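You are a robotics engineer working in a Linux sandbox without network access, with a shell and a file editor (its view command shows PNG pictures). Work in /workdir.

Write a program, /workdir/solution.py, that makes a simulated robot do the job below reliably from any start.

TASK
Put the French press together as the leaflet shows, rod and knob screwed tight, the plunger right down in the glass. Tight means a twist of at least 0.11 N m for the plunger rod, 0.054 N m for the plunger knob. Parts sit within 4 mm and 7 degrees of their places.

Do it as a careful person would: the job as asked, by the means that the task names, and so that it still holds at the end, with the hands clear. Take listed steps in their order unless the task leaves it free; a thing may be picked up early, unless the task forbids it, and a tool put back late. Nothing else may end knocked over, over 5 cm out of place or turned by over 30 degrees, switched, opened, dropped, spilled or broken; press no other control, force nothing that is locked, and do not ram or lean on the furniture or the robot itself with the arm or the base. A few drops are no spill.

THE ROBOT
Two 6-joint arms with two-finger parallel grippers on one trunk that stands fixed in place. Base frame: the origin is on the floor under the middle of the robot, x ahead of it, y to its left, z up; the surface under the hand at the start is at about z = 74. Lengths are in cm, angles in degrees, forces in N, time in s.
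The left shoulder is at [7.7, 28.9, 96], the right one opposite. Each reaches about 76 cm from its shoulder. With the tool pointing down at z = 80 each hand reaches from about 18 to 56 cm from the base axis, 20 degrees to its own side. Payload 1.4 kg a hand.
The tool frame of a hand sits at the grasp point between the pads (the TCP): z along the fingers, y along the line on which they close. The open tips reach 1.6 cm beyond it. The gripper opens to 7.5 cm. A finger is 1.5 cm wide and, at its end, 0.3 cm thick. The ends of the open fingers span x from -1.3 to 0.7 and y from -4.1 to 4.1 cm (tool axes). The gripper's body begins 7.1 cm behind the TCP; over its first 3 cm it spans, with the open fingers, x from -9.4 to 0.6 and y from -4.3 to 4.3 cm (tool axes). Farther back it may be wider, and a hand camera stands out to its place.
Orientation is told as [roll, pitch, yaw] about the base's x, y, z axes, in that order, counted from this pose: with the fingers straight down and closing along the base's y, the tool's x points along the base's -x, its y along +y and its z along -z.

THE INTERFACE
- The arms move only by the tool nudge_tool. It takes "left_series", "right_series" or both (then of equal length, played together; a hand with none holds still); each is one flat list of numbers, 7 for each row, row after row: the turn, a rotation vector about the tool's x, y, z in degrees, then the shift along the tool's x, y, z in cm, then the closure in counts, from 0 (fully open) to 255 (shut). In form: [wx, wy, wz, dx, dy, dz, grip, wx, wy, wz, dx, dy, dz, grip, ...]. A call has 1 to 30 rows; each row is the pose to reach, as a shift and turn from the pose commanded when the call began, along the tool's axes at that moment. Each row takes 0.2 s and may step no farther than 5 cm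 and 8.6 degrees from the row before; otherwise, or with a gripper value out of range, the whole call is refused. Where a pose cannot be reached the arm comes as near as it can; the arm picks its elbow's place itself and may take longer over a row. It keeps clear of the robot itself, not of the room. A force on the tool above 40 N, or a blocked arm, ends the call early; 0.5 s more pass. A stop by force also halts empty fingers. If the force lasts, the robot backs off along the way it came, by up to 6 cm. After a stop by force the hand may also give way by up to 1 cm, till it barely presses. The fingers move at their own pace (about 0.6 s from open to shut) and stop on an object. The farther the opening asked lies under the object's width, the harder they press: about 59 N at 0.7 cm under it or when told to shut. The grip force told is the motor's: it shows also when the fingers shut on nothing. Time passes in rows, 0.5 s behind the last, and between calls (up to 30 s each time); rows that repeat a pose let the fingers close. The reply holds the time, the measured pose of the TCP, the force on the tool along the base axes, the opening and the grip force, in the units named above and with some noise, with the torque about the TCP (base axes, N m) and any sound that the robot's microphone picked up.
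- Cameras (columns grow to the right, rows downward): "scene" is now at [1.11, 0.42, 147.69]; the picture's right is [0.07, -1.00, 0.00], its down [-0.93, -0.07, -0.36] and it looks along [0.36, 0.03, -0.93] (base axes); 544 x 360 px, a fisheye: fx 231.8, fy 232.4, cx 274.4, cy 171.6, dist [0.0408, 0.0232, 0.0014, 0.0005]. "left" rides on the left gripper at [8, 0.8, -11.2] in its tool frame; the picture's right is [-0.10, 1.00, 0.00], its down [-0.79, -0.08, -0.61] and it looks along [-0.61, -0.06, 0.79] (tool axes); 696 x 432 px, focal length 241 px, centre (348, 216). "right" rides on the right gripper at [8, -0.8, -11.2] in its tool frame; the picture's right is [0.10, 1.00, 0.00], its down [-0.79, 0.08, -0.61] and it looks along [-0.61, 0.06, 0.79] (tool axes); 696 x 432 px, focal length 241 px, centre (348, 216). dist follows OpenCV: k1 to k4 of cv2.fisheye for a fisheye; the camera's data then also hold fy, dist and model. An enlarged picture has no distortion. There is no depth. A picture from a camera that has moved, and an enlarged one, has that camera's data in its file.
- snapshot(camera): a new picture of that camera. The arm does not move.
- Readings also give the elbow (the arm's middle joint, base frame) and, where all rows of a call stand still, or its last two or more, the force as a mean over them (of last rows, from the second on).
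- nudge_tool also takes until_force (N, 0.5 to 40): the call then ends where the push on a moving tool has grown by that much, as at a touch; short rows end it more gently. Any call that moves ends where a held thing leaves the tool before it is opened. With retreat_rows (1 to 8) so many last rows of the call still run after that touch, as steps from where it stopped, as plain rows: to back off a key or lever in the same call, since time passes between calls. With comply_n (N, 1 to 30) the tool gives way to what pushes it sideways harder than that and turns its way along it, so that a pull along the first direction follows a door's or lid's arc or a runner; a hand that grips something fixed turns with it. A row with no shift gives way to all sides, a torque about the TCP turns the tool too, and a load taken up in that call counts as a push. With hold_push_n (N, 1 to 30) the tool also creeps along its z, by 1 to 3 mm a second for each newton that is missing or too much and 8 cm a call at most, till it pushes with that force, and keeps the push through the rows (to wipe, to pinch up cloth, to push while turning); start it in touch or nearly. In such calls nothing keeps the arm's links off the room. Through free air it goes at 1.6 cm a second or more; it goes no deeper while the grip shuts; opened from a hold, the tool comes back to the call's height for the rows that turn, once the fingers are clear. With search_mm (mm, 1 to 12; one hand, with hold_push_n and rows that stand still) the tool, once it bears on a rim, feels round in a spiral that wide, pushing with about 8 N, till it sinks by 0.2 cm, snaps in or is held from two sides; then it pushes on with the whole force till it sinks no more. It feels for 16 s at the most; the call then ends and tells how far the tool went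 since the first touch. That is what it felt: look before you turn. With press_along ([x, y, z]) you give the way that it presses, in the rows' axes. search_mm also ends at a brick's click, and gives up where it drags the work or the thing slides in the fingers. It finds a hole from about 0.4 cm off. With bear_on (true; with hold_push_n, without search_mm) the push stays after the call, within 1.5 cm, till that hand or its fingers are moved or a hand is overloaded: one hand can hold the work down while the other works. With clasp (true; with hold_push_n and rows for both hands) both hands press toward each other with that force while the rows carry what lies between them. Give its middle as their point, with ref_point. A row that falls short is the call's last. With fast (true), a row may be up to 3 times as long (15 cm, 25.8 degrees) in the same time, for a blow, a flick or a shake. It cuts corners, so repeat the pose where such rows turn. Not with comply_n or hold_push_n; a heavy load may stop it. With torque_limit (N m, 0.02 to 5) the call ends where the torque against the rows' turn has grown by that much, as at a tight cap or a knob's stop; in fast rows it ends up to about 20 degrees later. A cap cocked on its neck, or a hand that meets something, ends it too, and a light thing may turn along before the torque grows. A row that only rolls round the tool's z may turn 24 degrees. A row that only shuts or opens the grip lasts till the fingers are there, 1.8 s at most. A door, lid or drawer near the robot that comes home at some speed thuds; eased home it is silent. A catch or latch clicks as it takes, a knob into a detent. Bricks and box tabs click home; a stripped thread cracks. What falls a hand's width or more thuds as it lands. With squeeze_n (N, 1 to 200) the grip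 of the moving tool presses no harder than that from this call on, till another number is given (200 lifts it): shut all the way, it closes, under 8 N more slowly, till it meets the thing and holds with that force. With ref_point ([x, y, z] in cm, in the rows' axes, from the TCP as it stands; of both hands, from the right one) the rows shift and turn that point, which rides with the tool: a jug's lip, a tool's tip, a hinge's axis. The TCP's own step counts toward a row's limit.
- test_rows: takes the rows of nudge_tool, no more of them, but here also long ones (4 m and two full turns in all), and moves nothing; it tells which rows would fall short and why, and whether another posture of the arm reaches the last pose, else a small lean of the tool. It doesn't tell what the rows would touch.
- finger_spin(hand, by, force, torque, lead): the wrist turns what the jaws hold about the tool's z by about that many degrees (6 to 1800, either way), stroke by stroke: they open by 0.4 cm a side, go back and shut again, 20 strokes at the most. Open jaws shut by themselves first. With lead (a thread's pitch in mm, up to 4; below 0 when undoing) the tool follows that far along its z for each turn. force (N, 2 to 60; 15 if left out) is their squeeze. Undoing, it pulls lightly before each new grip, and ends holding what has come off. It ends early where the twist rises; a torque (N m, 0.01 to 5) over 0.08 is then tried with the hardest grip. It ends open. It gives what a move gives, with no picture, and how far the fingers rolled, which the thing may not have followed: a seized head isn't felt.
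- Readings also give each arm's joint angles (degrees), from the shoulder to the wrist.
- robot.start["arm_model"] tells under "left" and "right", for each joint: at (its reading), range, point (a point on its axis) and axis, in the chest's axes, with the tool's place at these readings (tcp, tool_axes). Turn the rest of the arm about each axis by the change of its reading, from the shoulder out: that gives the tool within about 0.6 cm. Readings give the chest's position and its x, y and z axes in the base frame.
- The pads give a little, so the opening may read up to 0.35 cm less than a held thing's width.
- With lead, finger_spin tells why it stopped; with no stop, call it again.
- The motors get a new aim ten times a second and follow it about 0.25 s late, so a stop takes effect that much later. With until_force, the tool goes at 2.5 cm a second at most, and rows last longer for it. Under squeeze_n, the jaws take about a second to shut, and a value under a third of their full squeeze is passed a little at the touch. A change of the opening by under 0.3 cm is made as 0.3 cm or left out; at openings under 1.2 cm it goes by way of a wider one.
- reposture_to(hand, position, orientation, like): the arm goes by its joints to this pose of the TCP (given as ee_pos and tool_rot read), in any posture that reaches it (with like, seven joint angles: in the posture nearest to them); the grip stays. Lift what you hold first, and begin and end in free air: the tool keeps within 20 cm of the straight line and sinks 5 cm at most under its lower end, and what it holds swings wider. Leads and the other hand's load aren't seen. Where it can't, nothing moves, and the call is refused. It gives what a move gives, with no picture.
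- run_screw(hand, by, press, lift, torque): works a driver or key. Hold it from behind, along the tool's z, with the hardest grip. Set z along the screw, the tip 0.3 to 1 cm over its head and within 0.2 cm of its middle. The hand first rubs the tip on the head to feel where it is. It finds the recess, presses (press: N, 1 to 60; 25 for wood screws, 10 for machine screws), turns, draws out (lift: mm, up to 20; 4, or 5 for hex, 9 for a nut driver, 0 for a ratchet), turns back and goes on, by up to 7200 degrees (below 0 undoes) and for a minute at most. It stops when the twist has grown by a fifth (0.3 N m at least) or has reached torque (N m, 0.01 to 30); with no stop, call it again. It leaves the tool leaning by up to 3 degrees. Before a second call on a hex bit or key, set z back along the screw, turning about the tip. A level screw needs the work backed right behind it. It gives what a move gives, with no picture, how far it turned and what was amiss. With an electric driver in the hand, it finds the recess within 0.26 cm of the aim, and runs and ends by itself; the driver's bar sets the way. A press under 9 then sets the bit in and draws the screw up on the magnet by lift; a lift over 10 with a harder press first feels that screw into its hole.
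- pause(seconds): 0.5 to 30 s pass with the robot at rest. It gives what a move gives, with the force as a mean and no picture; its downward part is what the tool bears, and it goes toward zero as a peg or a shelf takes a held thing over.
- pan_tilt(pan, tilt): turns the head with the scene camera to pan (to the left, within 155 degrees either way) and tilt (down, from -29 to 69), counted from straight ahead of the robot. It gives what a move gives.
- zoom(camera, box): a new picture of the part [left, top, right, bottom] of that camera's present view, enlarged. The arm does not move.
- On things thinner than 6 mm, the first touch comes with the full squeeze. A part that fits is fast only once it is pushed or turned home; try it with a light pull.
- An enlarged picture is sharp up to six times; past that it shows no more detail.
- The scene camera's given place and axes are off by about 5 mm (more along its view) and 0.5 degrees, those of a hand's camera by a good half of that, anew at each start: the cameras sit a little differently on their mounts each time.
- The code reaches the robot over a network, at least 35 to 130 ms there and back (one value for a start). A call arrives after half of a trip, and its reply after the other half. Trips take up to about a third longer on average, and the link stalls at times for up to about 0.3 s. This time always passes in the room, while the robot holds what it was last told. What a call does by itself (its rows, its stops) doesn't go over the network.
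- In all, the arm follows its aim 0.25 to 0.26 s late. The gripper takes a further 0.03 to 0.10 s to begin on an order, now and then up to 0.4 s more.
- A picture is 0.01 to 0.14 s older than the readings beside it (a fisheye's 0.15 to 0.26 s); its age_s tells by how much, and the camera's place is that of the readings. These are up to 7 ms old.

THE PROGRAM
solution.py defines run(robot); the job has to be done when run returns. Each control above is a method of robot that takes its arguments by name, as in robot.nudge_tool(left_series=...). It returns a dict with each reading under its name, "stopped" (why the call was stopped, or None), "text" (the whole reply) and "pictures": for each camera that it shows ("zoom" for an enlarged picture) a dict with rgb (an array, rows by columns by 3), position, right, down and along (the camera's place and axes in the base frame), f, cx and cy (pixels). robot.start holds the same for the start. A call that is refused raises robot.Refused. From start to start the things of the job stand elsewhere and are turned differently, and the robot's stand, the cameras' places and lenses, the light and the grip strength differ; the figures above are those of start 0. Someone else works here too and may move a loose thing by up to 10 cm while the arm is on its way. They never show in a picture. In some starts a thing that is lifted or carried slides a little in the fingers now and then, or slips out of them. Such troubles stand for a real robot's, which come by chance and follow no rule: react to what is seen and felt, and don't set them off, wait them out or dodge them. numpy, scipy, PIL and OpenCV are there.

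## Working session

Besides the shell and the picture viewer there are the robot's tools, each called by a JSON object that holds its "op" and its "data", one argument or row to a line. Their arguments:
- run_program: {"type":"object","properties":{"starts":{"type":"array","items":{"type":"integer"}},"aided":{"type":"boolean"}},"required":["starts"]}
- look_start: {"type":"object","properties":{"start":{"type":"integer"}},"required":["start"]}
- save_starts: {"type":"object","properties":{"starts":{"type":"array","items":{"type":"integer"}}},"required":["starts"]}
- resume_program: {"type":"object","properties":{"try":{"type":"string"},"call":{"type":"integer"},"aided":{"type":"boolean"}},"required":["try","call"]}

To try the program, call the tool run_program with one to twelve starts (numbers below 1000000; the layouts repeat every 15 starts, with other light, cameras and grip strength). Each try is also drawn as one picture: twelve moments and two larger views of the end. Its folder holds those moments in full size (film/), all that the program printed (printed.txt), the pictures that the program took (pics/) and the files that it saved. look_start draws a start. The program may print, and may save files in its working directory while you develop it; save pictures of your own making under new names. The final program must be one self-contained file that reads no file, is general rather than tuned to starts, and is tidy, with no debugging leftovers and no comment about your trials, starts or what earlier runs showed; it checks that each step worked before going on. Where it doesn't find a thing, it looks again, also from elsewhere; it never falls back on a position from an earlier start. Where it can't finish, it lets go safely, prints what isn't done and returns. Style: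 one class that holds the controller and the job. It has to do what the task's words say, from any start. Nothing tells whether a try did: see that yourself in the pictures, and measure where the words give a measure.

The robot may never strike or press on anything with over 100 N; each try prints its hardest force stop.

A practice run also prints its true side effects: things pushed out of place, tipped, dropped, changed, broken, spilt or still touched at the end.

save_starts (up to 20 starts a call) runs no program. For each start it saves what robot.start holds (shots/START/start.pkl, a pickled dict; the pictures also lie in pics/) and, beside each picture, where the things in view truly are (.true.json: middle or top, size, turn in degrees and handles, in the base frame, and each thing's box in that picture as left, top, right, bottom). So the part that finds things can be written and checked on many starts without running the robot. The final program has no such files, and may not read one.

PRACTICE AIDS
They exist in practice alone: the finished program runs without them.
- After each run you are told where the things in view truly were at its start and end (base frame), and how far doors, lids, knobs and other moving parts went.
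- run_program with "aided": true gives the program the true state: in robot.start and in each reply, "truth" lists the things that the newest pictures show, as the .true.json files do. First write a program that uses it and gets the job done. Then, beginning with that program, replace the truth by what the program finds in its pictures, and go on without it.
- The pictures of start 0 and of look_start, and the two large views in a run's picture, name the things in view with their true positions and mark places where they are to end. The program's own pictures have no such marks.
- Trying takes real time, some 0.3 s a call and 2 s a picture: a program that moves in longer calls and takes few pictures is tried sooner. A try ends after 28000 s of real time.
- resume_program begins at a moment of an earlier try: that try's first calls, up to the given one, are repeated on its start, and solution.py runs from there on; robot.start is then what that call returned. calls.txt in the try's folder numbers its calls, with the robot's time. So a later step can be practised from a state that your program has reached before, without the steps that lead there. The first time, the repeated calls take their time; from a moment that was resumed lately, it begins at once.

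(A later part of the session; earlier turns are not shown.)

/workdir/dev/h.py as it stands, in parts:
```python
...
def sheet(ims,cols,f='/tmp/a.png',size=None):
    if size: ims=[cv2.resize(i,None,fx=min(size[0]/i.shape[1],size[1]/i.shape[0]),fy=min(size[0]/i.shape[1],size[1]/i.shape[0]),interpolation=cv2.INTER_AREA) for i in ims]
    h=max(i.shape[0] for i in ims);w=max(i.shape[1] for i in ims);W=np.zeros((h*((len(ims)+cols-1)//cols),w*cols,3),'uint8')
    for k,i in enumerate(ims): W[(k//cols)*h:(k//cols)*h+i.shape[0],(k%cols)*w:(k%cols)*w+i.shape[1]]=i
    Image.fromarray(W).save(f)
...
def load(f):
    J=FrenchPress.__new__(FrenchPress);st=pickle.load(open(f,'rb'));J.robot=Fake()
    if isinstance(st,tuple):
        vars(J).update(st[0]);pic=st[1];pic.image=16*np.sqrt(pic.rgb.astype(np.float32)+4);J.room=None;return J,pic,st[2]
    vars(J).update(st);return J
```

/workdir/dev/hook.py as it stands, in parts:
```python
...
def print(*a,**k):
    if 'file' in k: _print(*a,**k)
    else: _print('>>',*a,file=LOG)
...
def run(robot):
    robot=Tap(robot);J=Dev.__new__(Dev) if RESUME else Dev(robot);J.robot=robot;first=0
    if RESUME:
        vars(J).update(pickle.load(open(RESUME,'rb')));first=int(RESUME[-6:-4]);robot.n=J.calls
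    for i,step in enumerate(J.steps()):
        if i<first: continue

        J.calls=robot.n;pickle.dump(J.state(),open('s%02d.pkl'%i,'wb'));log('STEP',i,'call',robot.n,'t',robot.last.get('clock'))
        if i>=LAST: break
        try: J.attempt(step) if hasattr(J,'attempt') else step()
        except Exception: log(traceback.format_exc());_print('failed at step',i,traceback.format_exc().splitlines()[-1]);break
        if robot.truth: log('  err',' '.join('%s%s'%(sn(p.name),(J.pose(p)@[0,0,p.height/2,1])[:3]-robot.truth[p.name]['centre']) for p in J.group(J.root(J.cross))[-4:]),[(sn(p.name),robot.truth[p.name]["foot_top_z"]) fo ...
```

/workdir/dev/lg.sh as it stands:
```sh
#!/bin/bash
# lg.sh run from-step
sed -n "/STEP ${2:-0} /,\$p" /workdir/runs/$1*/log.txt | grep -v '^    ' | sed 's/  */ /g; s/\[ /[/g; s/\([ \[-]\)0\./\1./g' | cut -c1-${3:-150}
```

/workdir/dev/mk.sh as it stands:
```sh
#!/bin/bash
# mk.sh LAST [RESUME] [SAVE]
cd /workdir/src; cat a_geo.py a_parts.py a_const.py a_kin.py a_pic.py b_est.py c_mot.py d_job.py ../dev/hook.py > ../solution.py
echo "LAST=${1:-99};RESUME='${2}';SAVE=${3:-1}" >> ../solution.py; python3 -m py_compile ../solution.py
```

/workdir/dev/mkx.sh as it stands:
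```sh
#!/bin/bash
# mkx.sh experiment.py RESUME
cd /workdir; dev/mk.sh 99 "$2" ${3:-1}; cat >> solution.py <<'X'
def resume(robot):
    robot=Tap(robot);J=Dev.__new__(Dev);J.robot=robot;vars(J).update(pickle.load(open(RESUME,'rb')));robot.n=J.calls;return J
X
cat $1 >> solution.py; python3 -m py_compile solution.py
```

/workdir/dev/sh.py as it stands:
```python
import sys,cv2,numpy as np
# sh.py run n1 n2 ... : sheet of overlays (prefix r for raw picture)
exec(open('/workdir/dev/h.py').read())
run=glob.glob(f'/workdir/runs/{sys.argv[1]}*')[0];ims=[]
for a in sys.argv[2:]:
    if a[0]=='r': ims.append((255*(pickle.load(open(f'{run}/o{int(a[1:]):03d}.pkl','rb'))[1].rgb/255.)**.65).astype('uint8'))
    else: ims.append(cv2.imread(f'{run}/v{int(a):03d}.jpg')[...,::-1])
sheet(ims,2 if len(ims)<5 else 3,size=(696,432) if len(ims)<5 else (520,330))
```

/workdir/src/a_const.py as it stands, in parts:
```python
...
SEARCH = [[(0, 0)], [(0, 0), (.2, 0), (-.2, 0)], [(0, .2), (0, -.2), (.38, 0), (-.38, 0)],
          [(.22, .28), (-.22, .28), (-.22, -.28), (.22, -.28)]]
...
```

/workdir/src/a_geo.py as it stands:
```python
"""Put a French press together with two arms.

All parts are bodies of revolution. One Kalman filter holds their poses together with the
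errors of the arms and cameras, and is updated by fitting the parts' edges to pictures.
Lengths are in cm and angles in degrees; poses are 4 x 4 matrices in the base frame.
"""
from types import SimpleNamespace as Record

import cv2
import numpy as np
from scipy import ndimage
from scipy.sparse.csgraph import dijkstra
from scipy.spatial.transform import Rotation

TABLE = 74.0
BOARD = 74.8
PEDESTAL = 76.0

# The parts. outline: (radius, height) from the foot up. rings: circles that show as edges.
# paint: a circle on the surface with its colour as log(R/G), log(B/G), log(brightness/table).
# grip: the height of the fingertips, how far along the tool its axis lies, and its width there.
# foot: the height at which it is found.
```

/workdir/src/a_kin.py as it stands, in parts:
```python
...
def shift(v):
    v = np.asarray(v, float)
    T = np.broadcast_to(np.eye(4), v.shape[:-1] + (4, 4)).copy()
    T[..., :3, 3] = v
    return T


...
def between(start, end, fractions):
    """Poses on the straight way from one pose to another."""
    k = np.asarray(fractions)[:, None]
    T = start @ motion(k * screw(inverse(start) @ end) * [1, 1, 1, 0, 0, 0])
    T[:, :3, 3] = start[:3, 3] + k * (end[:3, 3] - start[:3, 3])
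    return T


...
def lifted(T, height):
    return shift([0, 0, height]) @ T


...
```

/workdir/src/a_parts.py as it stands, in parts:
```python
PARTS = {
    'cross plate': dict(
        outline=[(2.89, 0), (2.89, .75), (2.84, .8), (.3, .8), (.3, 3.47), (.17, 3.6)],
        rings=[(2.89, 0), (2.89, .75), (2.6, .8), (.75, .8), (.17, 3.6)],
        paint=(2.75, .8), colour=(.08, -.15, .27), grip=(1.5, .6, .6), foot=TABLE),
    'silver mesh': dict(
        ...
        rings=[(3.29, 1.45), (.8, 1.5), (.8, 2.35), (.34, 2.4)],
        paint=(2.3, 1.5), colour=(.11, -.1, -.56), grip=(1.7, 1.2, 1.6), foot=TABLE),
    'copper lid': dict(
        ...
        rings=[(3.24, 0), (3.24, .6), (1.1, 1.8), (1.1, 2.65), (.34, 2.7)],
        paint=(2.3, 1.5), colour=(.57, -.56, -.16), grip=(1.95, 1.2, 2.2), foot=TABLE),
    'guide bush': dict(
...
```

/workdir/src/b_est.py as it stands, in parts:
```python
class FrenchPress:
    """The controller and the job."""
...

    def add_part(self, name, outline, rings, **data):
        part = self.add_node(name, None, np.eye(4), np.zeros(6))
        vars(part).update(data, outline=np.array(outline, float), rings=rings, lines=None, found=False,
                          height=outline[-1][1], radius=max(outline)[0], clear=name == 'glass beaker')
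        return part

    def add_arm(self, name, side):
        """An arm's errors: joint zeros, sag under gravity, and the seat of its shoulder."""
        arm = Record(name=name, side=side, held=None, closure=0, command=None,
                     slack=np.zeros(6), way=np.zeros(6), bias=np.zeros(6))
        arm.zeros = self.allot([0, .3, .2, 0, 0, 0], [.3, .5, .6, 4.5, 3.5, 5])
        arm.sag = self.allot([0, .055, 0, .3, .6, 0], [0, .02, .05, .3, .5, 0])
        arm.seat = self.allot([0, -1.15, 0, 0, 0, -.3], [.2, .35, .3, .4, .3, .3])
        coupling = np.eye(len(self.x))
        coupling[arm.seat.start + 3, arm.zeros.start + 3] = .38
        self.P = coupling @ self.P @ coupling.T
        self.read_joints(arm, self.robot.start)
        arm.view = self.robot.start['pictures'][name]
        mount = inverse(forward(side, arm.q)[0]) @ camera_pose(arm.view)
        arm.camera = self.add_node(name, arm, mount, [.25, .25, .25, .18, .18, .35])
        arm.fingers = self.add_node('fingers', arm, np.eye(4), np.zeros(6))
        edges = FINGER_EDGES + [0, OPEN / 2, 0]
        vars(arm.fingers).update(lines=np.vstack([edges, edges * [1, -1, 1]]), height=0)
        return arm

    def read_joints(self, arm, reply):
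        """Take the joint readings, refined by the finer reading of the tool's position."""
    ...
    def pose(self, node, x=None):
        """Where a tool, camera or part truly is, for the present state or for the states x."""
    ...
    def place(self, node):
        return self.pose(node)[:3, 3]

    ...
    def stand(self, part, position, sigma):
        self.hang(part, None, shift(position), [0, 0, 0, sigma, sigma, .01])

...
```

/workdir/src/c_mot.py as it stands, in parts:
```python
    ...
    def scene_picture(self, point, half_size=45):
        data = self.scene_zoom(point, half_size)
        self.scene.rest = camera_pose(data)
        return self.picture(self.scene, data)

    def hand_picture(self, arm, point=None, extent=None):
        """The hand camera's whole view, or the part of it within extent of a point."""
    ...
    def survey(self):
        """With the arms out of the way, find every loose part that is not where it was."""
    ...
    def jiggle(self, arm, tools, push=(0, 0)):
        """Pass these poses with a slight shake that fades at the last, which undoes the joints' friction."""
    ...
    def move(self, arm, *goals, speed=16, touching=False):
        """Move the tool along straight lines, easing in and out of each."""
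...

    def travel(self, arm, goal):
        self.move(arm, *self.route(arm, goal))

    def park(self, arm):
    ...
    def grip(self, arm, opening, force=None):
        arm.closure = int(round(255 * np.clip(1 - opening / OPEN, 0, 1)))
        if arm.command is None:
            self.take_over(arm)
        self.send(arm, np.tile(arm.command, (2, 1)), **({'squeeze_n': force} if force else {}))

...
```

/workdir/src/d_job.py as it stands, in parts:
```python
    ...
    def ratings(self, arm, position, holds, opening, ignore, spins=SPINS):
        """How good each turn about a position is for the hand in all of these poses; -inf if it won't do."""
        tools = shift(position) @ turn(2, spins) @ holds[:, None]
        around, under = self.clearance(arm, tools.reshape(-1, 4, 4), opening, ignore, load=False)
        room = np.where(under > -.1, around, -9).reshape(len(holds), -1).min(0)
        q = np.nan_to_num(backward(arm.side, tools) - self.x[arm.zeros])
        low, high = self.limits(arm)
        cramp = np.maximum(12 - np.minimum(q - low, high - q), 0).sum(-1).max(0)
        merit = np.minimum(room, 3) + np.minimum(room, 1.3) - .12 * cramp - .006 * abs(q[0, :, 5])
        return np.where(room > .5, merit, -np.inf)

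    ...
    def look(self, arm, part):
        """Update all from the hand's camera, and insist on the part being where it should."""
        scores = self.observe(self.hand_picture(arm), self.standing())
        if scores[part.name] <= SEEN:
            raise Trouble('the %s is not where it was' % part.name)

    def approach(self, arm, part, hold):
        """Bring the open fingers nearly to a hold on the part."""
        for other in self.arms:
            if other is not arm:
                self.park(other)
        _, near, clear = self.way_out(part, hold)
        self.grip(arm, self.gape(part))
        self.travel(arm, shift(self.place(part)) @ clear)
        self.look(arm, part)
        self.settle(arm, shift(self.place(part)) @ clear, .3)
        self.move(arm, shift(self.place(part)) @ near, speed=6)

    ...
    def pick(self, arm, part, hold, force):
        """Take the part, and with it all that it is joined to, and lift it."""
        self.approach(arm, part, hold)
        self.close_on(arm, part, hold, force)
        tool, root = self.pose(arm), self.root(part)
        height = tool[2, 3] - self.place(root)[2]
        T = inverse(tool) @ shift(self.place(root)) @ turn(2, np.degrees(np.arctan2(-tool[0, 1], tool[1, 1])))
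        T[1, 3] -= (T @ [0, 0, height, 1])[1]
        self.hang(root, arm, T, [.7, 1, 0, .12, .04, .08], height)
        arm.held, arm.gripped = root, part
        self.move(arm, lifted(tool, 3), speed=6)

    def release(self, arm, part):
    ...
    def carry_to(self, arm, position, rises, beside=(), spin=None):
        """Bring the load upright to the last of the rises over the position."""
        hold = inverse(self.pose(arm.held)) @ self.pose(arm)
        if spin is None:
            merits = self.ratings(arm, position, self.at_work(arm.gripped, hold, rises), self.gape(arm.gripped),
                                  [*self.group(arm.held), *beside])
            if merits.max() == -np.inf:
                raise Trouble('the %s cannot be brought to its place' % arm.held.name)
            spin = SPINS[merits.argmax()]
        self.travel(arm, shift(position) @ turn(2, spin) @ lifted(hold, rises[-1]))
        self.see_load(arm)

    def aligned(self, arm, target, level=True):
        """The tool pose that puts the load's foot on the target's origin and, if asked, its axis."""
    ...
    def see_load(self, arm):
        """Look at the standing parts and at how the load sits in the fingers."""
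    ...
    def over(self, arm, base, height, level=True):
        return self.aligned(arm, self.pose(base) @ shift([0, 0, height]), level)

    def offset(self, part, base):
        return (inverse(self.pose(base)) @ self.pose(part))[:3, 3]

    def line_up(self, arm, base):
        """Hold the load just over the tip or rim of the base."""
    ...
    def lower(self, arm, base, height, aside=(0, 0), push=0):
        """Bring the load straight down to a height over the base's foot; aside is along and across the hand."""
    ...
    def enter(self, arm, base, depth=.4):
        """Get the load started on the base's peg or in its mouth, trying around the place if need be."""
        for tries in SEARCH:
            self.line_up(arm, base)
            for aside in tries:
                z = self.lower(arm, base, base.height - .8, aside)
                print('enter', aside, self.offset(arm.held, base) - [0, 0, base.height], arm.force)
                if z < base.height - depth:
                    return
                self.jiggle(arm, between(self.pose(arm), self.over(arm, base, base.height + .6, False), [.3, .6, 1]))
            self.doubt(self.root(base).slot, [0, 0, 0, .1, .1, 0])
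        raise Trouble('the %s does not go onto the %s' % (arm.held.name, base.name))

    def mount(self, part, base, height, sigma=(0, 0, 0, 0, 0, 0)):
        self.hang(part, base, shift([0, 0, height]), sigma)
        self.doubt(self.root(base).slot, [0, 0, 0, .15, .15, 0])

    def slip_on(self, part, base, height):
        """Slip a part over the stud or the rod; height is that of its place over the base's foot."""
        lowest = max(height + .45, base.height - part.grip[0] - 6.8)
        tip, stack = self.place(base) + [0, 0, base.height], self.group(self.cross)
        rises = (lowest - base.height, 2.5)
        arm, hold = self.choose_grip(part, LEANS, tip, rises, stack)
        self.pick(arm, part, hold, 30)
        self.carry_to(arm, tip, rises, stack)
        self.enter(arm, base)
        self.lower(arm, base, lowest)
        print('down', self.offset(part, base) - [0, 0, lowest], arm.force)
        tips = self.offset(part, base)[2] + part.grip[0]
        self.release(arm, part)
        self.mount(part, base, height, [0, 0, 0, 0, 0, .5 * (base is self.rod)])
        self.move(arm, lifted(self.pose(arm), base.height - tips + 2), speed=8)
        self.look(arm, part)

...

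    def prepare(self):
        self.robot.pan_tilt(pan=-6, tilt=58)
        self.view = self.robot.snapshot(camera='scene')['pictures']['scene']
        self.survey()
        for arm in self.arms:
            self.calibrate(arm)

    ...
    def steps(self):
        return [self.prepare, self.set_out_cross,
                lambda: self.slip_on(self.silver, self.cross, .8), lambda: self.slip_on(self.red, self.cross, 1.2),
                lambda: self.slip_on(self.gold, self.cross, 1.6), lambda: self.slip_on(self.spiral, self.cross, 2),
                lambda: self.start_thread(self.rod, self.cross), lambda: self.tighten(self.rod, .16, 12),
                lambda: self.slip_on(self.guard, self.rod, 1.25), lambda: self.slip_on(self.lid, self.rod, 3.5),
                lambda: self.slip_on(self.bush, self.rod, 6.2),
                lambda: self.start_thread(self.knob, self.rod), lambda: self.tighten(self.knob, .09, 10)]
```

{"op": "resume_program", "data": {
  "try": "026_start0",
  "call": 362,
  "aided": true
}}

```text
start 0: the program ran to its end; ended at 1006 s after 60 calls; force stops 0; side effects: none; picture: runs/030_start0/film.png
truly, at the start (base frame, cm): press frame middle [45.4, -16.9, 78.4], turned -138.0 degrees; glass beaker middle [62.4, -31.6, 80.1], turned 131.0 degrees; cross plate middle [56.6, -0.8, 75.8], turned 88.0 degrees; silver mesh middle [49.7, 19.9, 76.2], turned -79.0 degrees; red spacer middle [51.4, 11.0, 76.2], turned -79.0 degrees; gold mesh middle [40.9, 18.1, 76.2], turned -79.0 degrees; spiral plate middle [42.6, 9.3, 76.3], turned -79.0 degrees; splash guard middle [27.0, 4.1, 75.2], turned 120.0 degrees; copper lid middle [25.8, -19.7, 75.3], turned -129.0 degrees; guide bush middle [54.9, -9.7, 74.4], turned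 -10.0 degrees; plunger rod middle [57.0, 16.7, 83.1], turned -169.0 degrees; plunger knob middle [33.6, -7.2, 75.5], turned 25.0 degrees; drying board middle [48.6, 15.1, 75.3], turned -79.0 degrees; press leaflet middle [73.5, 6.4, 87.3], turned -87.0 degrees
truly, at the end (base frame, cm): press frame middle [45.4, -16.9, 78.4], turned -138.0 degrees; glass beaker middle [62.4, -31.6, 80.1], turned 131.0 degrees; cross plate middle [36.0, 3.0, 77.0], turned -35.0 degrees; silver mesh middle [35.4, 2.4, 76.9], turned -34.0 degrees; red spacer middle [35.7, 2.7, 76.9], turned 139.0 degrees; gold mesh middle [35.9, 3.0, 77.0], turned 136.0 degrees; spiral plate middle [36.3, 3.4, 77.0], turned 134.0 degrees; splash guard middle [38.2, 5.3, 77.3], turned 133.0 degrees; copper lid middle [45.1, 12.4, 77.9], turned 135.0 degrees; guide bush middle [54.9, -9.7, 74.4], turned -10.0 degrees; plunger rod middle [42.3, 9.5, 77.6], turned 138.0 degrees; plunger knob middle [33.6, -7.2, 75.5], turned 25.0 degrees; drying board middle [48.7, 15.1, 75.3], turned -79.0 degrees; press leaflet middle [73.5, 6.4, 87.3], turned -87.0 degrees
failed at step 9 <run_path>.Trouble: the copper lid is not where it was
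```

```bash
cd /workdir; dev/lg.sh 030 8 200
```

```text
STEP 8 call 362 t 873.5
 pick right splash guard lean 8 q [59. 42. 95. 35. 91. 6.]
 route l 2 [22. 29. 98.] .1s
 route r 3 [27. 4. 80.] .1s
 o94 c367 r f240 cro53 sil67 red80 gol74 spi76 rod84 gua77 kno64 | .2 .07
 settle [-.08 -.24 -.09] 1
 o95 c370 r f240 cro62 sil70 red82 gol76 spi78 rod78 gua75 kno66 | .1 .05
 settle [-. .08 -.02] 2
 width 1.65 27.9
 route r 2 [33. -1. 99.] .2s
 o96 c377 r f240 cro67 spi79 rod78 bus86 kno85 gla67 fra76 | .3 .11 held [. -. . . .]
 o97 c377 r f240 gua85 | .0 .00 held [.19 -.07 -.05 .01 .01]
 settle [.06 .03 .11] 2
 o98 c381 r f683 spi81 rod82 gua71 | .1 .08 held [-.08 .03 -. -. .01]
 o99 c381 s f1359 cro46 sil50 red77 gol56 spi71 rod70 gua78 kno68 | .1 .12 held [.19 -.02 .03 .01 -.02]
 settle [.13 .01 .27] 3
 o100 c386 r f683 spi79 rod83 gua70 | .1 .05 held [-.03 . -.02 -. .01]
 o101 c386 s f1356 cro54 sil61 red78 gol59 spi75 rod74 gua81 kno70 | .0 .02 held [-.03 .1 . -. . ]
>> enter (0, 0) [.14 .08 -.59] [.8 -.4 .4]
>> down [.02 .02 .44] [-.6 -1.7 -.1]
 o102 c392 r f240 cro69 spi81 rod75 gua80 bus86 kno87 gla72 fra76 | .2 .09
 err gol[-.33 .04 . ] spi[-.33 .14 . ] rod[-.25 .14 .09] gua[-.31 .14 .05] [('rod', [76.6, 93.3]), ('gua', [77.7, 80.3])]
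STEP 9 call 392 t 943.5
 pick right copper lid lean 16 q [27. 6. 151. 11. 80. -40.]
 route r 3 [25. -20. 81.] .1s
 o103 c395 r f240 cro65 sil72 red81 gol73 spi78 lid75 bus44 kno82 fra72 | .4 .25
 settle [.03 -.05 -.06] 2
 o104 c399 r f240 cro80 sil83 lid75 kno84 fra74 | .1 .03
 settle [-.09 -.04 -. ] 3
 width 2.16 27.1
 route r 3 [33. -1. 99.] .1s
 o105 c407 r f240 cro65 sil74 red60 gol67 spi79 rod82 gua77 bus83 gla71 fra77 | .3 .11 held [. -. . -. .]
 o106 c407 r f240 lid77 | .0 .00 held [-.16 .54 -.08 -.01 .03]
 settle [.02 -.01 -.07] 2
 o107 c411 r f675 rod81 gua90 lid72 | .1 .03 held [-. -.86 -.02 -. .04]
 o108 c411 s f1359 cro51 sil64 red70 gol64 spi71 rod77 gua69 lid69 kno68 fra48 | .1 .08 held [.02 -.1 .03 . -.02]
 settle [.02 .12 .2 ] 3
 o109 c416 r f675 rod80 gua92 lid72 | .0 .01 held [.03 -.3 -.02 -. .02]
 o110 c416 s f1358 cro49 sil71 red65 gol70 spi75 rod70 gua65 lid72 kno72 | .0 .02 held [-.02 .04 .01 . -.01]
>> enter (0, 0) [.03 .15 -.64] [1.6 1.5 .8]
>> down [4.98 5.6 6.63] [.9 1. 10.7]
 o111 c422 r f240 cro02 sil02 red02 gol02 spi02 rod43 gua05 lid33 bus88 kno88 fra73 | .1 .04
Traceback (most recent call last):
 File "solution.py", line 1384, in run
 File "solution.py", line 1317, in <lambda>
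 File "solution.py", line 1227, in slip_on
 File "solution.py", line 1068, in look
<run_path>.Trouble: the copper lid is not where it was
```

```bash
cd /workdir; grep -n 'c4[12][0-9]\|c38[7-9]\|c390' runs/030_start0/send.txt | cut -c1-200; python3 dev/sh.py 030 107 109 110 111
```

```text
16:c387 r n19 dq [-0.1  -0.    2.08 -2.42  0.    0.1 ] lag [ 0.03 -0.38  0.42 -0.24 -0.01 -0.16] F [ 0.8 -0.4  0.4] z 96.08
17:c389 r n32 dq [  0.11   0.22  16.71 -17.2   -0.2    0.2 ] lag [ 0.06  0.09  0.21 -0.55  0.23 -0.01] F [-0.6 -1.7 -0.1] z 88.61
18:c390 r n2 dq [ 0.08  0.01 -0.01 -0.31  0.21 -0.  ] lag [-0.02  0.08  0.21 -0.23  0.02 -0.01] F [-0.6  0.1 -0.5] z 88.60
33:c412 r n10 dq [-0.07  0.63  1.08 -1.35 -0.01  0.  ] lag [ 0.02 -0.21  0.39 -0.22 -0.02 -0.03] F [0.9 0.5 0.7] z 97.56
34:c413 r n10 dq [-0.03  0.12  0.47  0.06 -0.19 -0.2 ] lag [ 0.08 -0.33  0.02 -0.16  0.15  0.15] F [-0.7 -0.2 -1.1] z 97.25
35:c414 r n10 dq [ 0.04 -0.29  0.38 -0.23  0.28  0.01] lag [ 0.07 -0.13 -0.53  0.17 -0.04  0.25] F [-0.4 -0.4 -0.9] z 97.27
36:c417 r n19 dq [ 0.18  0.29  1.94 -2.36  0.01  0.4 ] lag [-0.   -0.34  0.2  -0.21  0.04 -0.1 ] F [1.6 1.5 0.8] z 96.22
37:c419 r n33 dq [  0.08  -2.25  11.44 -27.43   0.11   0.4 ] lag [ 0.02  4.19  3.72  9.82 -0.09 -0.18] F [ 0.9  1.  10.7] z 94.48
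38:c420 r n2 dq [-0.06  4.31  3.3   9.6  -0.02  0.  ] lag [ 0.08 -0.12  0.42  0.23 -0.07 -0.18] F [ 0.4 -0.1  0.4] z 88.53
39:c421 r n5 dq [ 0.1  -1.77 -2.99  4.38 -0.    0.  ] lag [-0.02 -0.31 -1.21  0.49 -0.07 -0.18] F [-0.2 -0.4 -1.3] z 90.94
```

View /tmp/a.png

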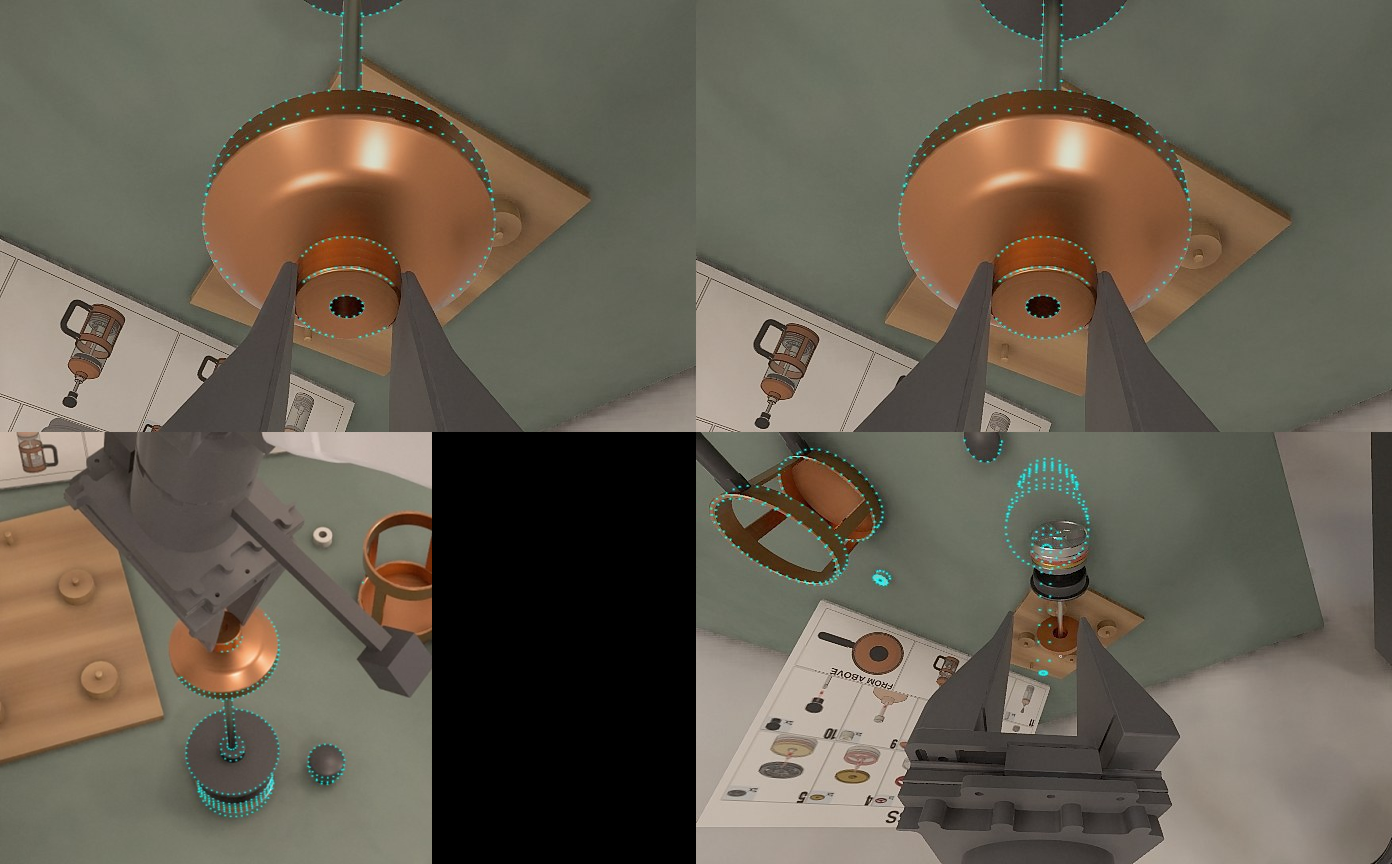

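```bash
cd /workdir; cat > dev/ex9.py <<'X'
def run(robot):
    J=resume(robot);robot=J.robot;arm=J.right;arm.command=None;arm.held=None
    J.read_joints(arm,robot.start);J.read_joints(J.left,robot.start)
    ims=[J.hand_picture(arm,np.array([45.1,12.4,77.9]),4).rgb,J.hand_picture(arm,np.array([38.2,5.3,77.3]),4).rgb]
    J.move(arm,shift([-3,-6,0])@J.pose(arm))
    ims+=[J.hand_picture(arm,np.array([45.1,12.4,77.9]),4).rgb,J.scene_picture(np.array([42,9.5,77.6]),25).rgb]
    pickle.dump(ims,open('ims.pkl','wb'))
X
dev/mkx.sh dev/ex9.py /workdir/runs/030_start0/s09.pkl 0
```

```text
(no output)
```

{"op": "resume_program", "data": {
  "try": "030_start0",
  "call": 422
}}

```text
start 0: the program ran to its end; ended at 1009 s after 6 calls; force stops 0; side effects: none; picture: runs/031_start0/film.png
truly, at the start (base frame, cm): press frame middle [45.4, -16.9, 78.4], turned -138.0 degrees; glass beaker middle [62.4, -31.6, 80.1], turned 131.0 degrees; cross plate middle [56.6, -0.8, 75.8], turned 88.0 degrees; silver mesh middle [49.7, 19.9, 76.2], turned -79.0 degrees; red spacer middle [51.4, 11.0, 76.2], turned -79.0 degrees; gold mesh middle [40.9, 18.1, 76.2], turned -79.0 degrees; spiral plate middle [42.6, 9.3, 76.3], turned -79.0 degrees; splash guard middle [27.0, 4.1, 75.2], turned 120.0 degrees; copper lid middle [25.8, -19.7, 75.3], turned -129.0 degrees; guide bush middle [54.9, -9.7, 74.4], turned -10.0 degrees; plunger rod middle [57.0, 16.7, 83.1], turned -169.0 degrees; plunger knob middle [33.6, -7.2, 75.5], turned 25.0 degrees; drying board middle [48.6, 15.1, 75.3], turned -79.0 degrees; press leaflet middle [73.5, 6.4, 87.3], turned -87.0 degrees
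truly, at the end (base frame, cm): press frame middle [45.4, -16.9, 78.4], turned -138.0 degrees; glass beaker middle [62.4, -31.6, 80.1], turned 131.0 degrees; cross plate middle [36.0, 3.0, 77.0], turned -35.0 degrees; silver mesh middle [35.4, 2.4, 76.9], turned -34.0 degrees; red spacer middle [35.7, 2.7, 76.9], turned 139.0 degrees; gold mesh middle [35.9, 3.0, 77.0], turned 136.0 degrees; spiral plate middle [36.3, 3.4, 77.0], turned 134.0 degrees; splash guard middle [38.2, 5.3, 77.3], turned 133.0 degrees; copper lid middle [45.1, 12.4, 77.9], turned 135.0 degrees; guide bush middle [54.9, -9.7, 74.4], turned -10.0 degrees; plunger rod middle [42.3, 9.5, 77.6], turned 138.0 degrees; plunger knob middle [33.6, -7.2, 75.5], turned 25.0 degrees; drying board middle [48.7, 15.1, 75.3], turned -79.0 degrees; press leaflet middle [73.5, 6.4, 87.3], turned -87.0 degrees
```

```bash
cd /workdir/dev; python3 -c "
exec(open('h.py').read())
sheet([(255*(i/255.)**.6).astype('uint8') for i in pickle.load(open('../runs/031_start0/ims.pkl','rb'))],2,size=(696,432))"
```

```text
(no output)
```

View /tmp/a.png

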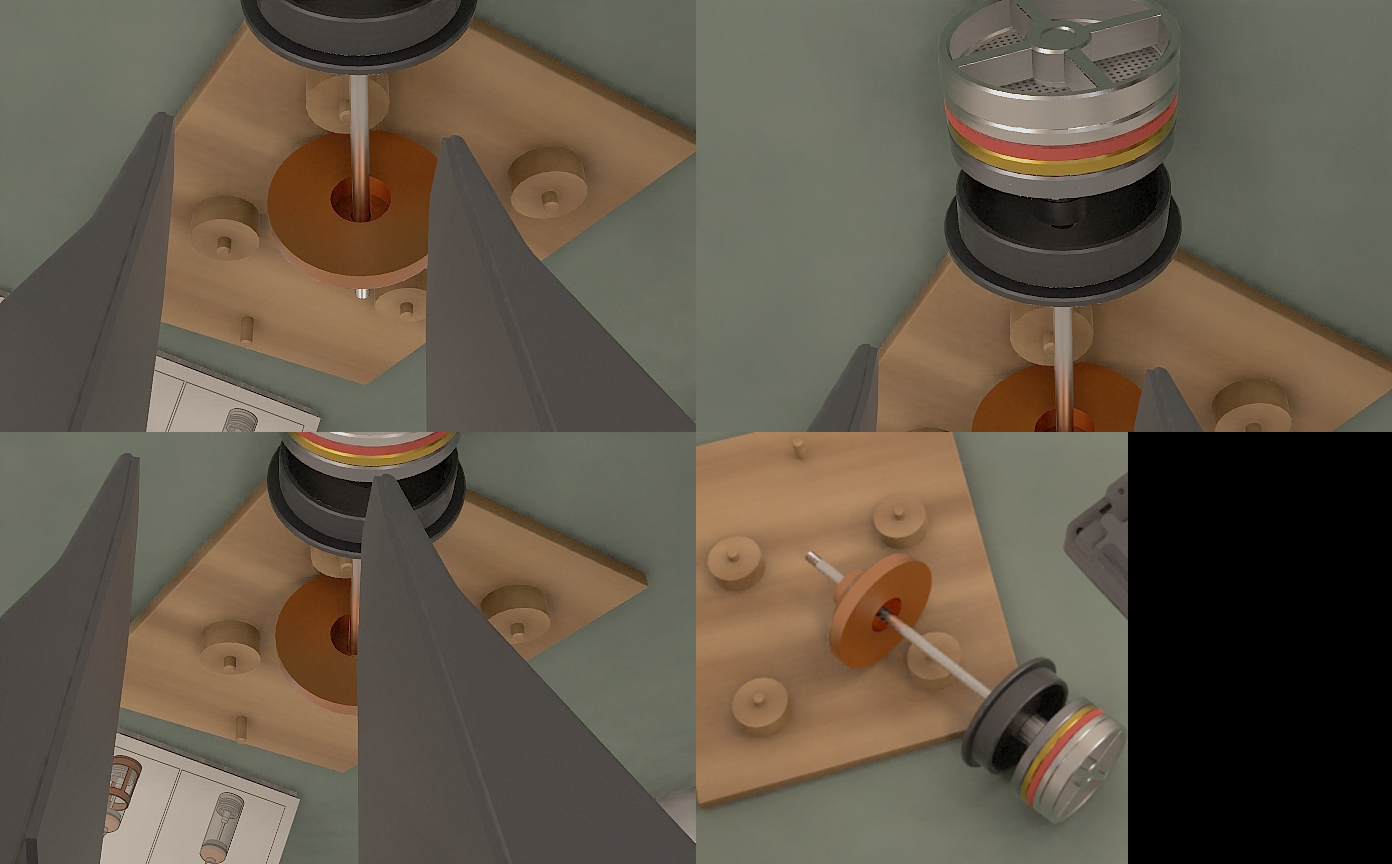

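```bash
cd /workdir; python3 - <<'X'
p='src/d_job.py';s=open(p).read()
s=s.replace('''        for tries in SEARCH:
            self.line_up(arm, base)
            for aside in tries:
                z = self.lower(arm, base, base.height - .8, aside)
                print('enter', aside, self.offset(arm.held, base) - [0, 0, base.height], arm.force)
                if z < base.height - depth:
                    return
                self.jiggle(arm, between(self.pose(arm), self.over(arm, base, base.height + .6, False), [.3, .6, 1]))
''','''        rim = base.height - arm.held.recess
        for tries in SEARCH:
            self.line_up(arm, base)
            for aside in tries:
                z = self.lower(arm, base, rim - .9, aside)
                print('enter', aside, self.offset(arm.held, base) - [0, 0, rim], arm.force)
                if z < rim - depth:
                    return
                self.jiggle(arm, between(self.pose(arm), self.over(arm, base, rim + .6, False), [.3, .6, 1]))
''')
s=s.replace('''    def mount(self''','''    def sink(self, arm, depth):
        """Lower the load in short stretches, until it has gone that far or is held up."""
        start = self.pose(arm)
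        for drop in np.linspace(0, depth, int(depth / 1.5) + 2)[1:]:
            goal = lifted(start, -drop)
            self.jiggle(arm, between(self.pose(arm), goal, np.arange(1, 5) / 4))
            print('sink', drop, self.place(arm) - goal[:3, 3], arm.force)
            if self.place(arm)[2] > goal[2, 3] + .7:
                self.jiggle(arm, lifted(start, self.place(arm)[2] - start[2, 3])[None])
                return

    def mount(self''')
s=s.replace('''        self.lower(arm, base, lowest)
        print('down', self.offset(part, base) - [0, 0, lowest], arm.force)
''','''        self.sink(arm, max(self.offset(part, base)[2] - lowest, 0))
''')
s=s.replace("self.lid, self.rod, 3.5","self.lid, self.rod, 2.7").replace("self.bush, self.rod, 6.2","self.bush, self.rod, 5.4")
open(p,'w').write(s)
p='src/a_parts.py';s=open(p).read()
s=s.replace("grip=(1.7, 1.2, 1.6), foot=TABLE","grip=(1.7, 1.2, 1.6), foot=TABLE, recess=1.2").replace("grip=(1.95, 1.2, 2.2), foot=TABLE","grip=(1.95, 1.2, 2.2), foot=TABLE, recess=1.1")
s=s.replace("# foot: the height at which it is found.","# foot: the height at which it is found. recess: how far over its foot its hole begins.")
open(p,'w').write(s)
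p='src/b_est.py';s=open(p).read()
s=s.replace("def add_part(self, name, outline, rings, **data):","def add_part(self, name, outline, rings, recess=0, **data):").replace("rings=rings, lines=None,","rings=rings, recess=recess, lines=None,")
open(p,'w').write(s)
p='dev/hook.py';s=open(p).read()
s=s.replace("first=int(RESUME[-6:-4]);robot.n=J.calls","first=int(RESUME[-6:-4]);robot.n=J.calls;refresh(J)")
s=s.replace("def run(robot):","""def refresh(J):
    F=FrenchPress(J.robot)
    for k,v in vars(F).items(): vars(J).setdefault(k,v)
    for n,p in F.parts.items():
        for k,v in vars(p).items():
            if k in PARTS[n] or k in('recess','height','radius') or not hasattr(J.parts[n],k): setattr(J.parts[n],k,v)
    for a,b in zip(F.arms,J.arms):
        for k,v in vars(a).items(): vars(b).setdefault(k,v)
def run(robot):""")
open(p,'w').write(s)
p='dev/mkx.sh';s=open(p).read()
s=s.replace("robot.n=J.calls;return J","robot.n=J.calls;refresh(J);return J")
open(p,'w').write(s)
X
sed -i 's/F=FrenchPress(J.robot)/F=FrenchPress(Record(start=pickle.load(open("\/workdir\/shots\/0\/start.pkl","rb"))))/' dev/hook.py; dev/mk.sh 12 /workdir/runs/030_start0/s09.pkl 1
```

```text
(no output)
```

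{"op": "resume_program", "data": {
  "try": "030_start0",
  "call": 392,
  "aided": true
}}

```text
start 0: the program ran to its end; ended at 1026 s after 39 calls; force stops 0; side effects: none; picture: runs/032_start0/film.png
truly, at the start (base frame, cm): press frame middle [45.4, -16.9, 78.4], turned -138.0 degrees; glass beaker middle [62.4, -31.6, 80.1], turned 131.0 degrees; cross plate middle [56.6, -0.8, 75.8], turned 88.0 degrees; silver mesh middle [49.7, 19.9, 76.2], turned -79.0 degrees; red spacer middle [51.4, 11.0, 76.2], turned -79.0 degrees; gold mesh middle [40.9, 18.1, 76.2], turned -79.0 degrees; spiral plate middle [42.6, 9.3, 76.3], turned -79.0 degrees; splash guard middle [27.0, 4.1, 75.2], turned 120.0 degrees; copper lid middle [25.8, -19.7, 75.3], turned -129.0 degrees; guide bush middle [54.9, -9.7, 74.4], turned -10.0 degrees; plunger rod middle [57.0, 16.7, 83.1], turned -169.0 degrees; plunger knob middle [33.6, -7.2, 75.5], turned 25.0 degrees; drying board middle [48.6, 15.1, 75.3], turned -79.0 degrees; press leaflet middle [73.5, 6.4, 87.3], turned -87.0 degrees
truly, at the end (base frame, cm): press frame middle [45.4, -16.9, 78.4], turned -138.0 degrees; glass beaker middle [62.4, -31.6, 80.1], turned 131.0 degrees; cross plate middle [33.9, -0.5, 75.8], turned 45.0 degrees; silver mesh middle [33.8, -0.5, 75.0], turned 48.0 degrees; red spacer middle [33.8, -0.4, 75.4], turned -163.0 degrees; gold mesh middle [33.8, -0.4, 75.8], turned 159.0 degrees; spiral plate middle [33.8, -0.5, 76.3], turned 135.0 degrees; splash guard middle [33.8, -0.5, 79.0], turned 105.0 degrees; copper lid middle [33.8, -0.5, 80.6], turned -160.0 degrees; guide bush middle [56.9, -16.8, 74.4], turned -12.0 degrees; plunger rod middle [33.9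, -0.5, 84.9], turned -173.0 degrees; plunger knob middle [33.6, -7.2, 75.5], turned 25.0 degrees; press leaflet middle [73.5, 6.4, 87.3], turned -87.0 degrees; drying board middle [48.6, 15.0, 75.3], turned -79.0 degrees
failed at step 10 <run_path>.Trouble: the fingers did not close on the guide bush
```

```bash
cd /workdir; dev/lg.sh 032 9 200 | grep -v settle
```

```text
STEP 9 call 392 t 943.6
 pick right copper lid lean 16 q [27. 6. 151. 11. 80. -40.]
 route r 3 [25. -20. 81.] .2s
 o103 c395 r f240 cro70 sil73 red80 gol73 spi78 lid75 bus52 kno80 fra73 | .3 .24
 o104 c398 r f240 cro71 sil73 lid75 kno81 fra75 | .1 .03
 width 2.16 27.6
 route r 3 [33. -1. 100.] .2s
 o105 c405 r f240 cro63 sil62 red62 gol60 spi80 rod79 gua78 bus86 gla68 fra76 | .3 .12 held [-. . . . -.]
 o106 c405 r f240 lid77 | .0 .00 held [-.28 .17 -.06 -.02 .04]
 o107 c408 r f679 rod81 gua90 lid70 | .0 .02 held [.06 -.87 -.02 . .04]
 o108 c408 s f1359 cro53 sil62 red70 gol66 spi70 rod76 gua67 lid69 kno67 | .0 .09 held [.05 -.07 .04 . -.04]
 o109 c413 r f683 rod77 gua91 lid72 | .2 .12 held [.05 -.22 -.02 . .02]
 o110 c413 s f1358 cro48 sil70 red64 gol69 spi74 rod70 gua64 lid71 kno71 | .0 .00 held [-.02 .05 . -. -. ]
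>> enter (0, 0) [.02 -.08 -.92] [-.3 -.1 -1.4]
>> sink 1.3453188028255545 [.01 -.07 -.04] [.9 -.5 -1.1]
>> sink 2.690637605651109 [-.06 -.09 -.08] [-.4 . -.3]
>> sink 4.035956408476664 [-.04 -.03 .16] [-.6 -1. -1.4]
>> sink 5.381275211302218 [-.07 -.05 .11] [-.7 -.2 -.9]
>> sink 6.726594014127772 [-.06 .03 .08] [-.4 1. -.6]
 o111 c422 r f240 cro74 sil70 red77 gol78 spi79 rod67 gua76 lid73 bus89 gla73 fra77 | .1 .09
 err spi[-.12 .26 . ] rod[-.17 .24 .09] gua[-.1 .26 .04] lid[-.1 .25 -.13] [('gua', [77.7, 80.3]), ('lid', [79.2, 82.1])]
STEP 10 call 422 t 1006.7
 pick right guide bush lean 8 q [21. 77. 31. 71. 98. 81.]
 route r 2 [55. -10. 79.] .3s
 o112 c425 r f240 bus93 fra74 | .2 .23
 o113 c428 r f240 bus91 fra72 | .1 .03
Traceback (most recent call last):
 File "solution.py", line 1403, in run
 File "solution.py", line 1329, in <lambda>
 File "solution.py", line 1230, in slip_on
 File "solution.py", line 1383, in pick
 File "solution.py", line 1092, in pick
 File "solution.py", line 1087, in close_on
<run_path>.Trouble: the fingers did not close on the guide bush
```

```bash
cd /workdir; tail -8 runs/032_start0/send.txt | cut -c1-200; tail -8 runs/032_start0/calls.txt;  python3 dev/sh.py 032 112 113
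```

```text
c421 r n11 dq [ -0.29  -2.51 -16.89  19.01  -0.    -0.4 ] lag [-0.15  0.68 -0.11  0.01 -0.01 -0.11] F [-0.9 -0.9 -0.8] z 97.25
c423 r n2 dq [ 0.    0.5  -0.55  0.45  0.1  -0.1 ] lag [-0.16  0.18  0.44 -0.43 -0.11 -0.01] F [-0.8 -0.1 -0.1] z 97.21
c424 r n29 dq [-26.19  47.84 -43.09   8.15   5.5   71.5 ] lag [-0.31  1.14 -1.13  0.65 -0.21  0.24] F [0.9 0.1 0.7] z 78.87
c426 r n10 dq [-0.    0.55 -0.87  0.9   0.3  -0.2 ] lag [-0.05 -0.2  -0.52  0.01 -0.03  0.07] F [-4.  -1.8 -0.8] z 78.63
c427 r n4 dq [-0.24  0.9   0.9  -2.4  -0.09  0.2 ] lag [-0.21  0.04  1.48 -0.98 -0.34  0.24] F [-2.6 -0.1 -0.2] z 77.44
c429 r n5 dq [-0.09  0.47  3.46 -3.53 -0.2  -0.49] lag [-0.12  0.32  1.02 -0.69 -0.13  0.04] F [1.8 1.2 3.6] z 75.59
c430 r n10 dq [ 0.28 -0.69  0.62 -0.18  0.41  0.3 ] lag [-0.01  0.22 -0.04 -0.25 -0.14  0.14] F [-3.3 -2.  -1. ] z 75.86
c431 r n2 dq [-0.08  0.05  0.52 -0.9  -0.1   0.  ] lag [ 0.07  0.17 -0.57  0.65 -0.04  0.14] F [2.8 0.6 2.2] z 75.59
424 1014.8 s nudge_tool
425 1014.9 s snapshot
426 1017.8 s nudge_tool
427 1019.1 s nudge_tool
428 1019.2 s snapshot
429 1020.9 s nudge_tool
430 1023.5 s nudge_tool
431 1025.7 s nudge_tool
```

View /tmp/a.png

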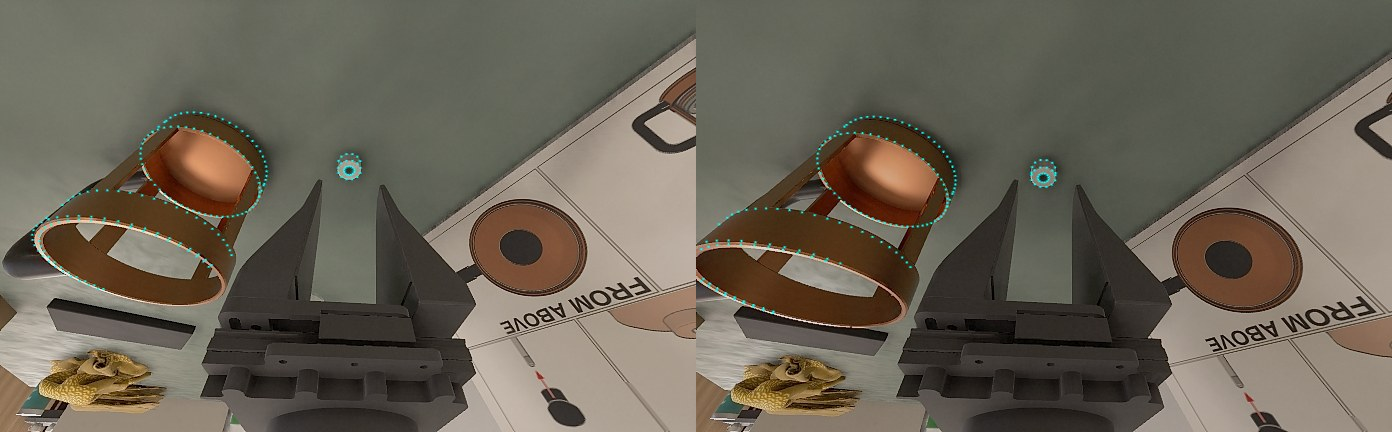

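```bash
cd /workdir; python3 - <<'X'
p='src/d_job.py';s=open(p).read()
s=s.replace('''        merit = np.minimum(room, 3)''','''        cramp += .5 * np.maximum(55 - q[..., 2], 0).max(0)
        merit = np.minimum(room, 3)''')
s=s.replace('''        self.travel(arm, shift(self.place(part)) @ clear)
        self.look(arm, part)
''','''        self.travel(arm, shift(self.place(part)) @ clear)
        arm.way_back = self.pose(arm)
        self.look(arm, part)
''')
s=s.replace('''        self.move(arm, lifted(tool, 3), speed=6)
''','''        arm.way_back = lifted(tool, 3)
        self.move(arm, arm.way_back, speed=6)
''')
s=s.replace('''        self.see_load(arm)

    def aligned''','''        arm.way_back = self.pose(arm)
        self.see_load(arm)

    def aligned''')
s=s.replace('''    def prepare(self):''','''    def recover(self):
        """Get the hands clear and find out how things stand."""
        for arm in self.arms:
            if arm.held is not None:
                self.grip(arm, 0)
                if abs(arm.opening - arm.gripped.grip[2]) > .45:
                    arm.held.found, arm.held.parent, arm.held = False, None, None
            if arm.way_back is not None:
                if arm.held is None:
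                    self.grip(arm, arm.opening + 1.8)
                self.move(arm, arm.way_back, speed=6, touching=True)
        self.survey()

    def attempt(self, step):
        for tries_left in (3, 2, 1, 0):
            try:
                return step()
            except (Trouble, self.robot.Refused) as trouble:
                print('trouble', trouble)
                if not tries_left:
                    raise
            self.recover()

    def prepare(self):''')
open(p,'w').write(s)
p='src/c_mot.py';s=open(p).read()
s=s.replace('''    def travel(self, arm, goal):
''','''    def travel(self, arm, goal):
        arm.way_back = None
''')
open(p,'w').write(s)
p='src/b_est.py';s=open(p).read()
s=s.replace("held=None, closure=0, command=None,","held=None, closure=0, command=None, way_back=None,")
open(p,'w').write(s)
X
dev/mk.sh 12 /workdir/runs/032_start0/s10.pkl 1
```

```text
(no output)
```

{"op": "resume_program", "data": {
  "try": "032_start0",
  "call": 422,
  "aided": true
}}

```text
start 0: the program ran to its end; ended at 1042 s after 19 calls; force stops 0; side effects: none; picture: runs/033_start0/film.png
truly, at the start (base frame, cm): press frame middle [45.4, -16.9, 78.4], turned -138.0 degrees; glass beaker middle [62.4, -31.6, 80.1], turned 131.0 degrees; cross plate middle [56.6, -0.8, 75.8], turned 88.0 degrees; silver mesh middle [49.7, 19.9, 76.2], turned -79.0 degrees; red spacer middle [51.4, 11.0, 76.2], turned -79.0 degrees; gold mesh middle [40.9, 18.1, 76.2], turned -79.0 degrees; spiral plate middle [42.6, 9.3, 76.3], turned -79.0 degrees; splash guard middle [27.0, 4.1, 75.2], turned 120.0 degrees; copper lid middle [25.8, -19.7, 75.3], turned -129.0 degrees; guide bush middle [54.9, -9.7, 74.4], turned -10.0 degrees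; plunger rod middle [57.0, 16.7, 83.1], turned -169.0 degrees; plunger knob middle [33.6, -7.2, 75.5], turned 25.0 degrees; drying board middle [48.6, 15.1, 75.3], turned -79.0 degrees; press leaflet middle [73.5, 6.4, 87.3], turned -87.0 degrees
truly, at the end (base frame, cm): press frame middle [45.4, -16.9, 78.4], turned -138.0 degrees; glass beaker middle [62.4, -31.6, 80.1], turned 131.0 degrees; cross plate middle [33.9, -0.5, 75.8], turned 45.0 degrees; silver mesh middle [33.8, -0.5, 75.0], turned 48.0 degrees; red spacer middle [33.8, -0.4, 75.4], turned -163.0 degrees; gold mesh middle [33.8, -0.4, 75.8], turned 159.0 degrees; spiral plate middle [33.8, -0.5, 76.3], turned 135.0 degrees; splash guard middle [33.8, -0.5, 79.0], turned 105.0 degrees; copper lid middle [33.8, -0.5, 80.6], turned -160.0 degrees; guide bush middle [62.0, -7.7, 74.4], turned -12.0 degrees; plunger rod middle [33.9, -0.5, 84.9], turned -173.0 degrees; plunger knob middle [33.6, -7.2, 75.5], turned 25.0 degrees; price sign middle [28.0, -57.0, 77.0], turned -86.0 degrees; slate middle [44.0, -56.0, 74.7], turned -90.0 degrees; drying board middle [48.6, 15.0, 75.3], turned -79.0 degrees
failed at step 10 AttributeError: 'NoneType' object has no attribute 'name'
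```

```bash
cd /workdir; dev/lg.sh 033 10 200 | grep -v settle
```

```text
STEP 10 call 422 t 1006.8
 pick right guide bush lean 16 q [23. 65. 55. 45. 96. 22.]
 route r 3 [54. -10. 79.] .2s
 o112 c426 r f240 bus89 gla66 fra77 | .3 .19
 o113 c431 r f240 bus04 gla59 fra76 | .3 .05
>> trouble the guide bush is not where it was
 route r 4 [18. -49. 98.] .2s
 o114 c441 s f749 cro46 sil78 red58 gol67 spi75 rod79 gua61 lid76 bus04 kno74 gla71 fra74 | .0 .03
Traceback (most recent call last):
 File "solution.py", line 1431, in run
 File "solution.py", line 1329, in attempt
 File "solution.py", line 1357, in <lambda>
 File "solution.py", line 1235, in slip_on
 File "solution.py", line 1411, in pick
AttributeError: 'NoneType' object has no attribute 'name'
```

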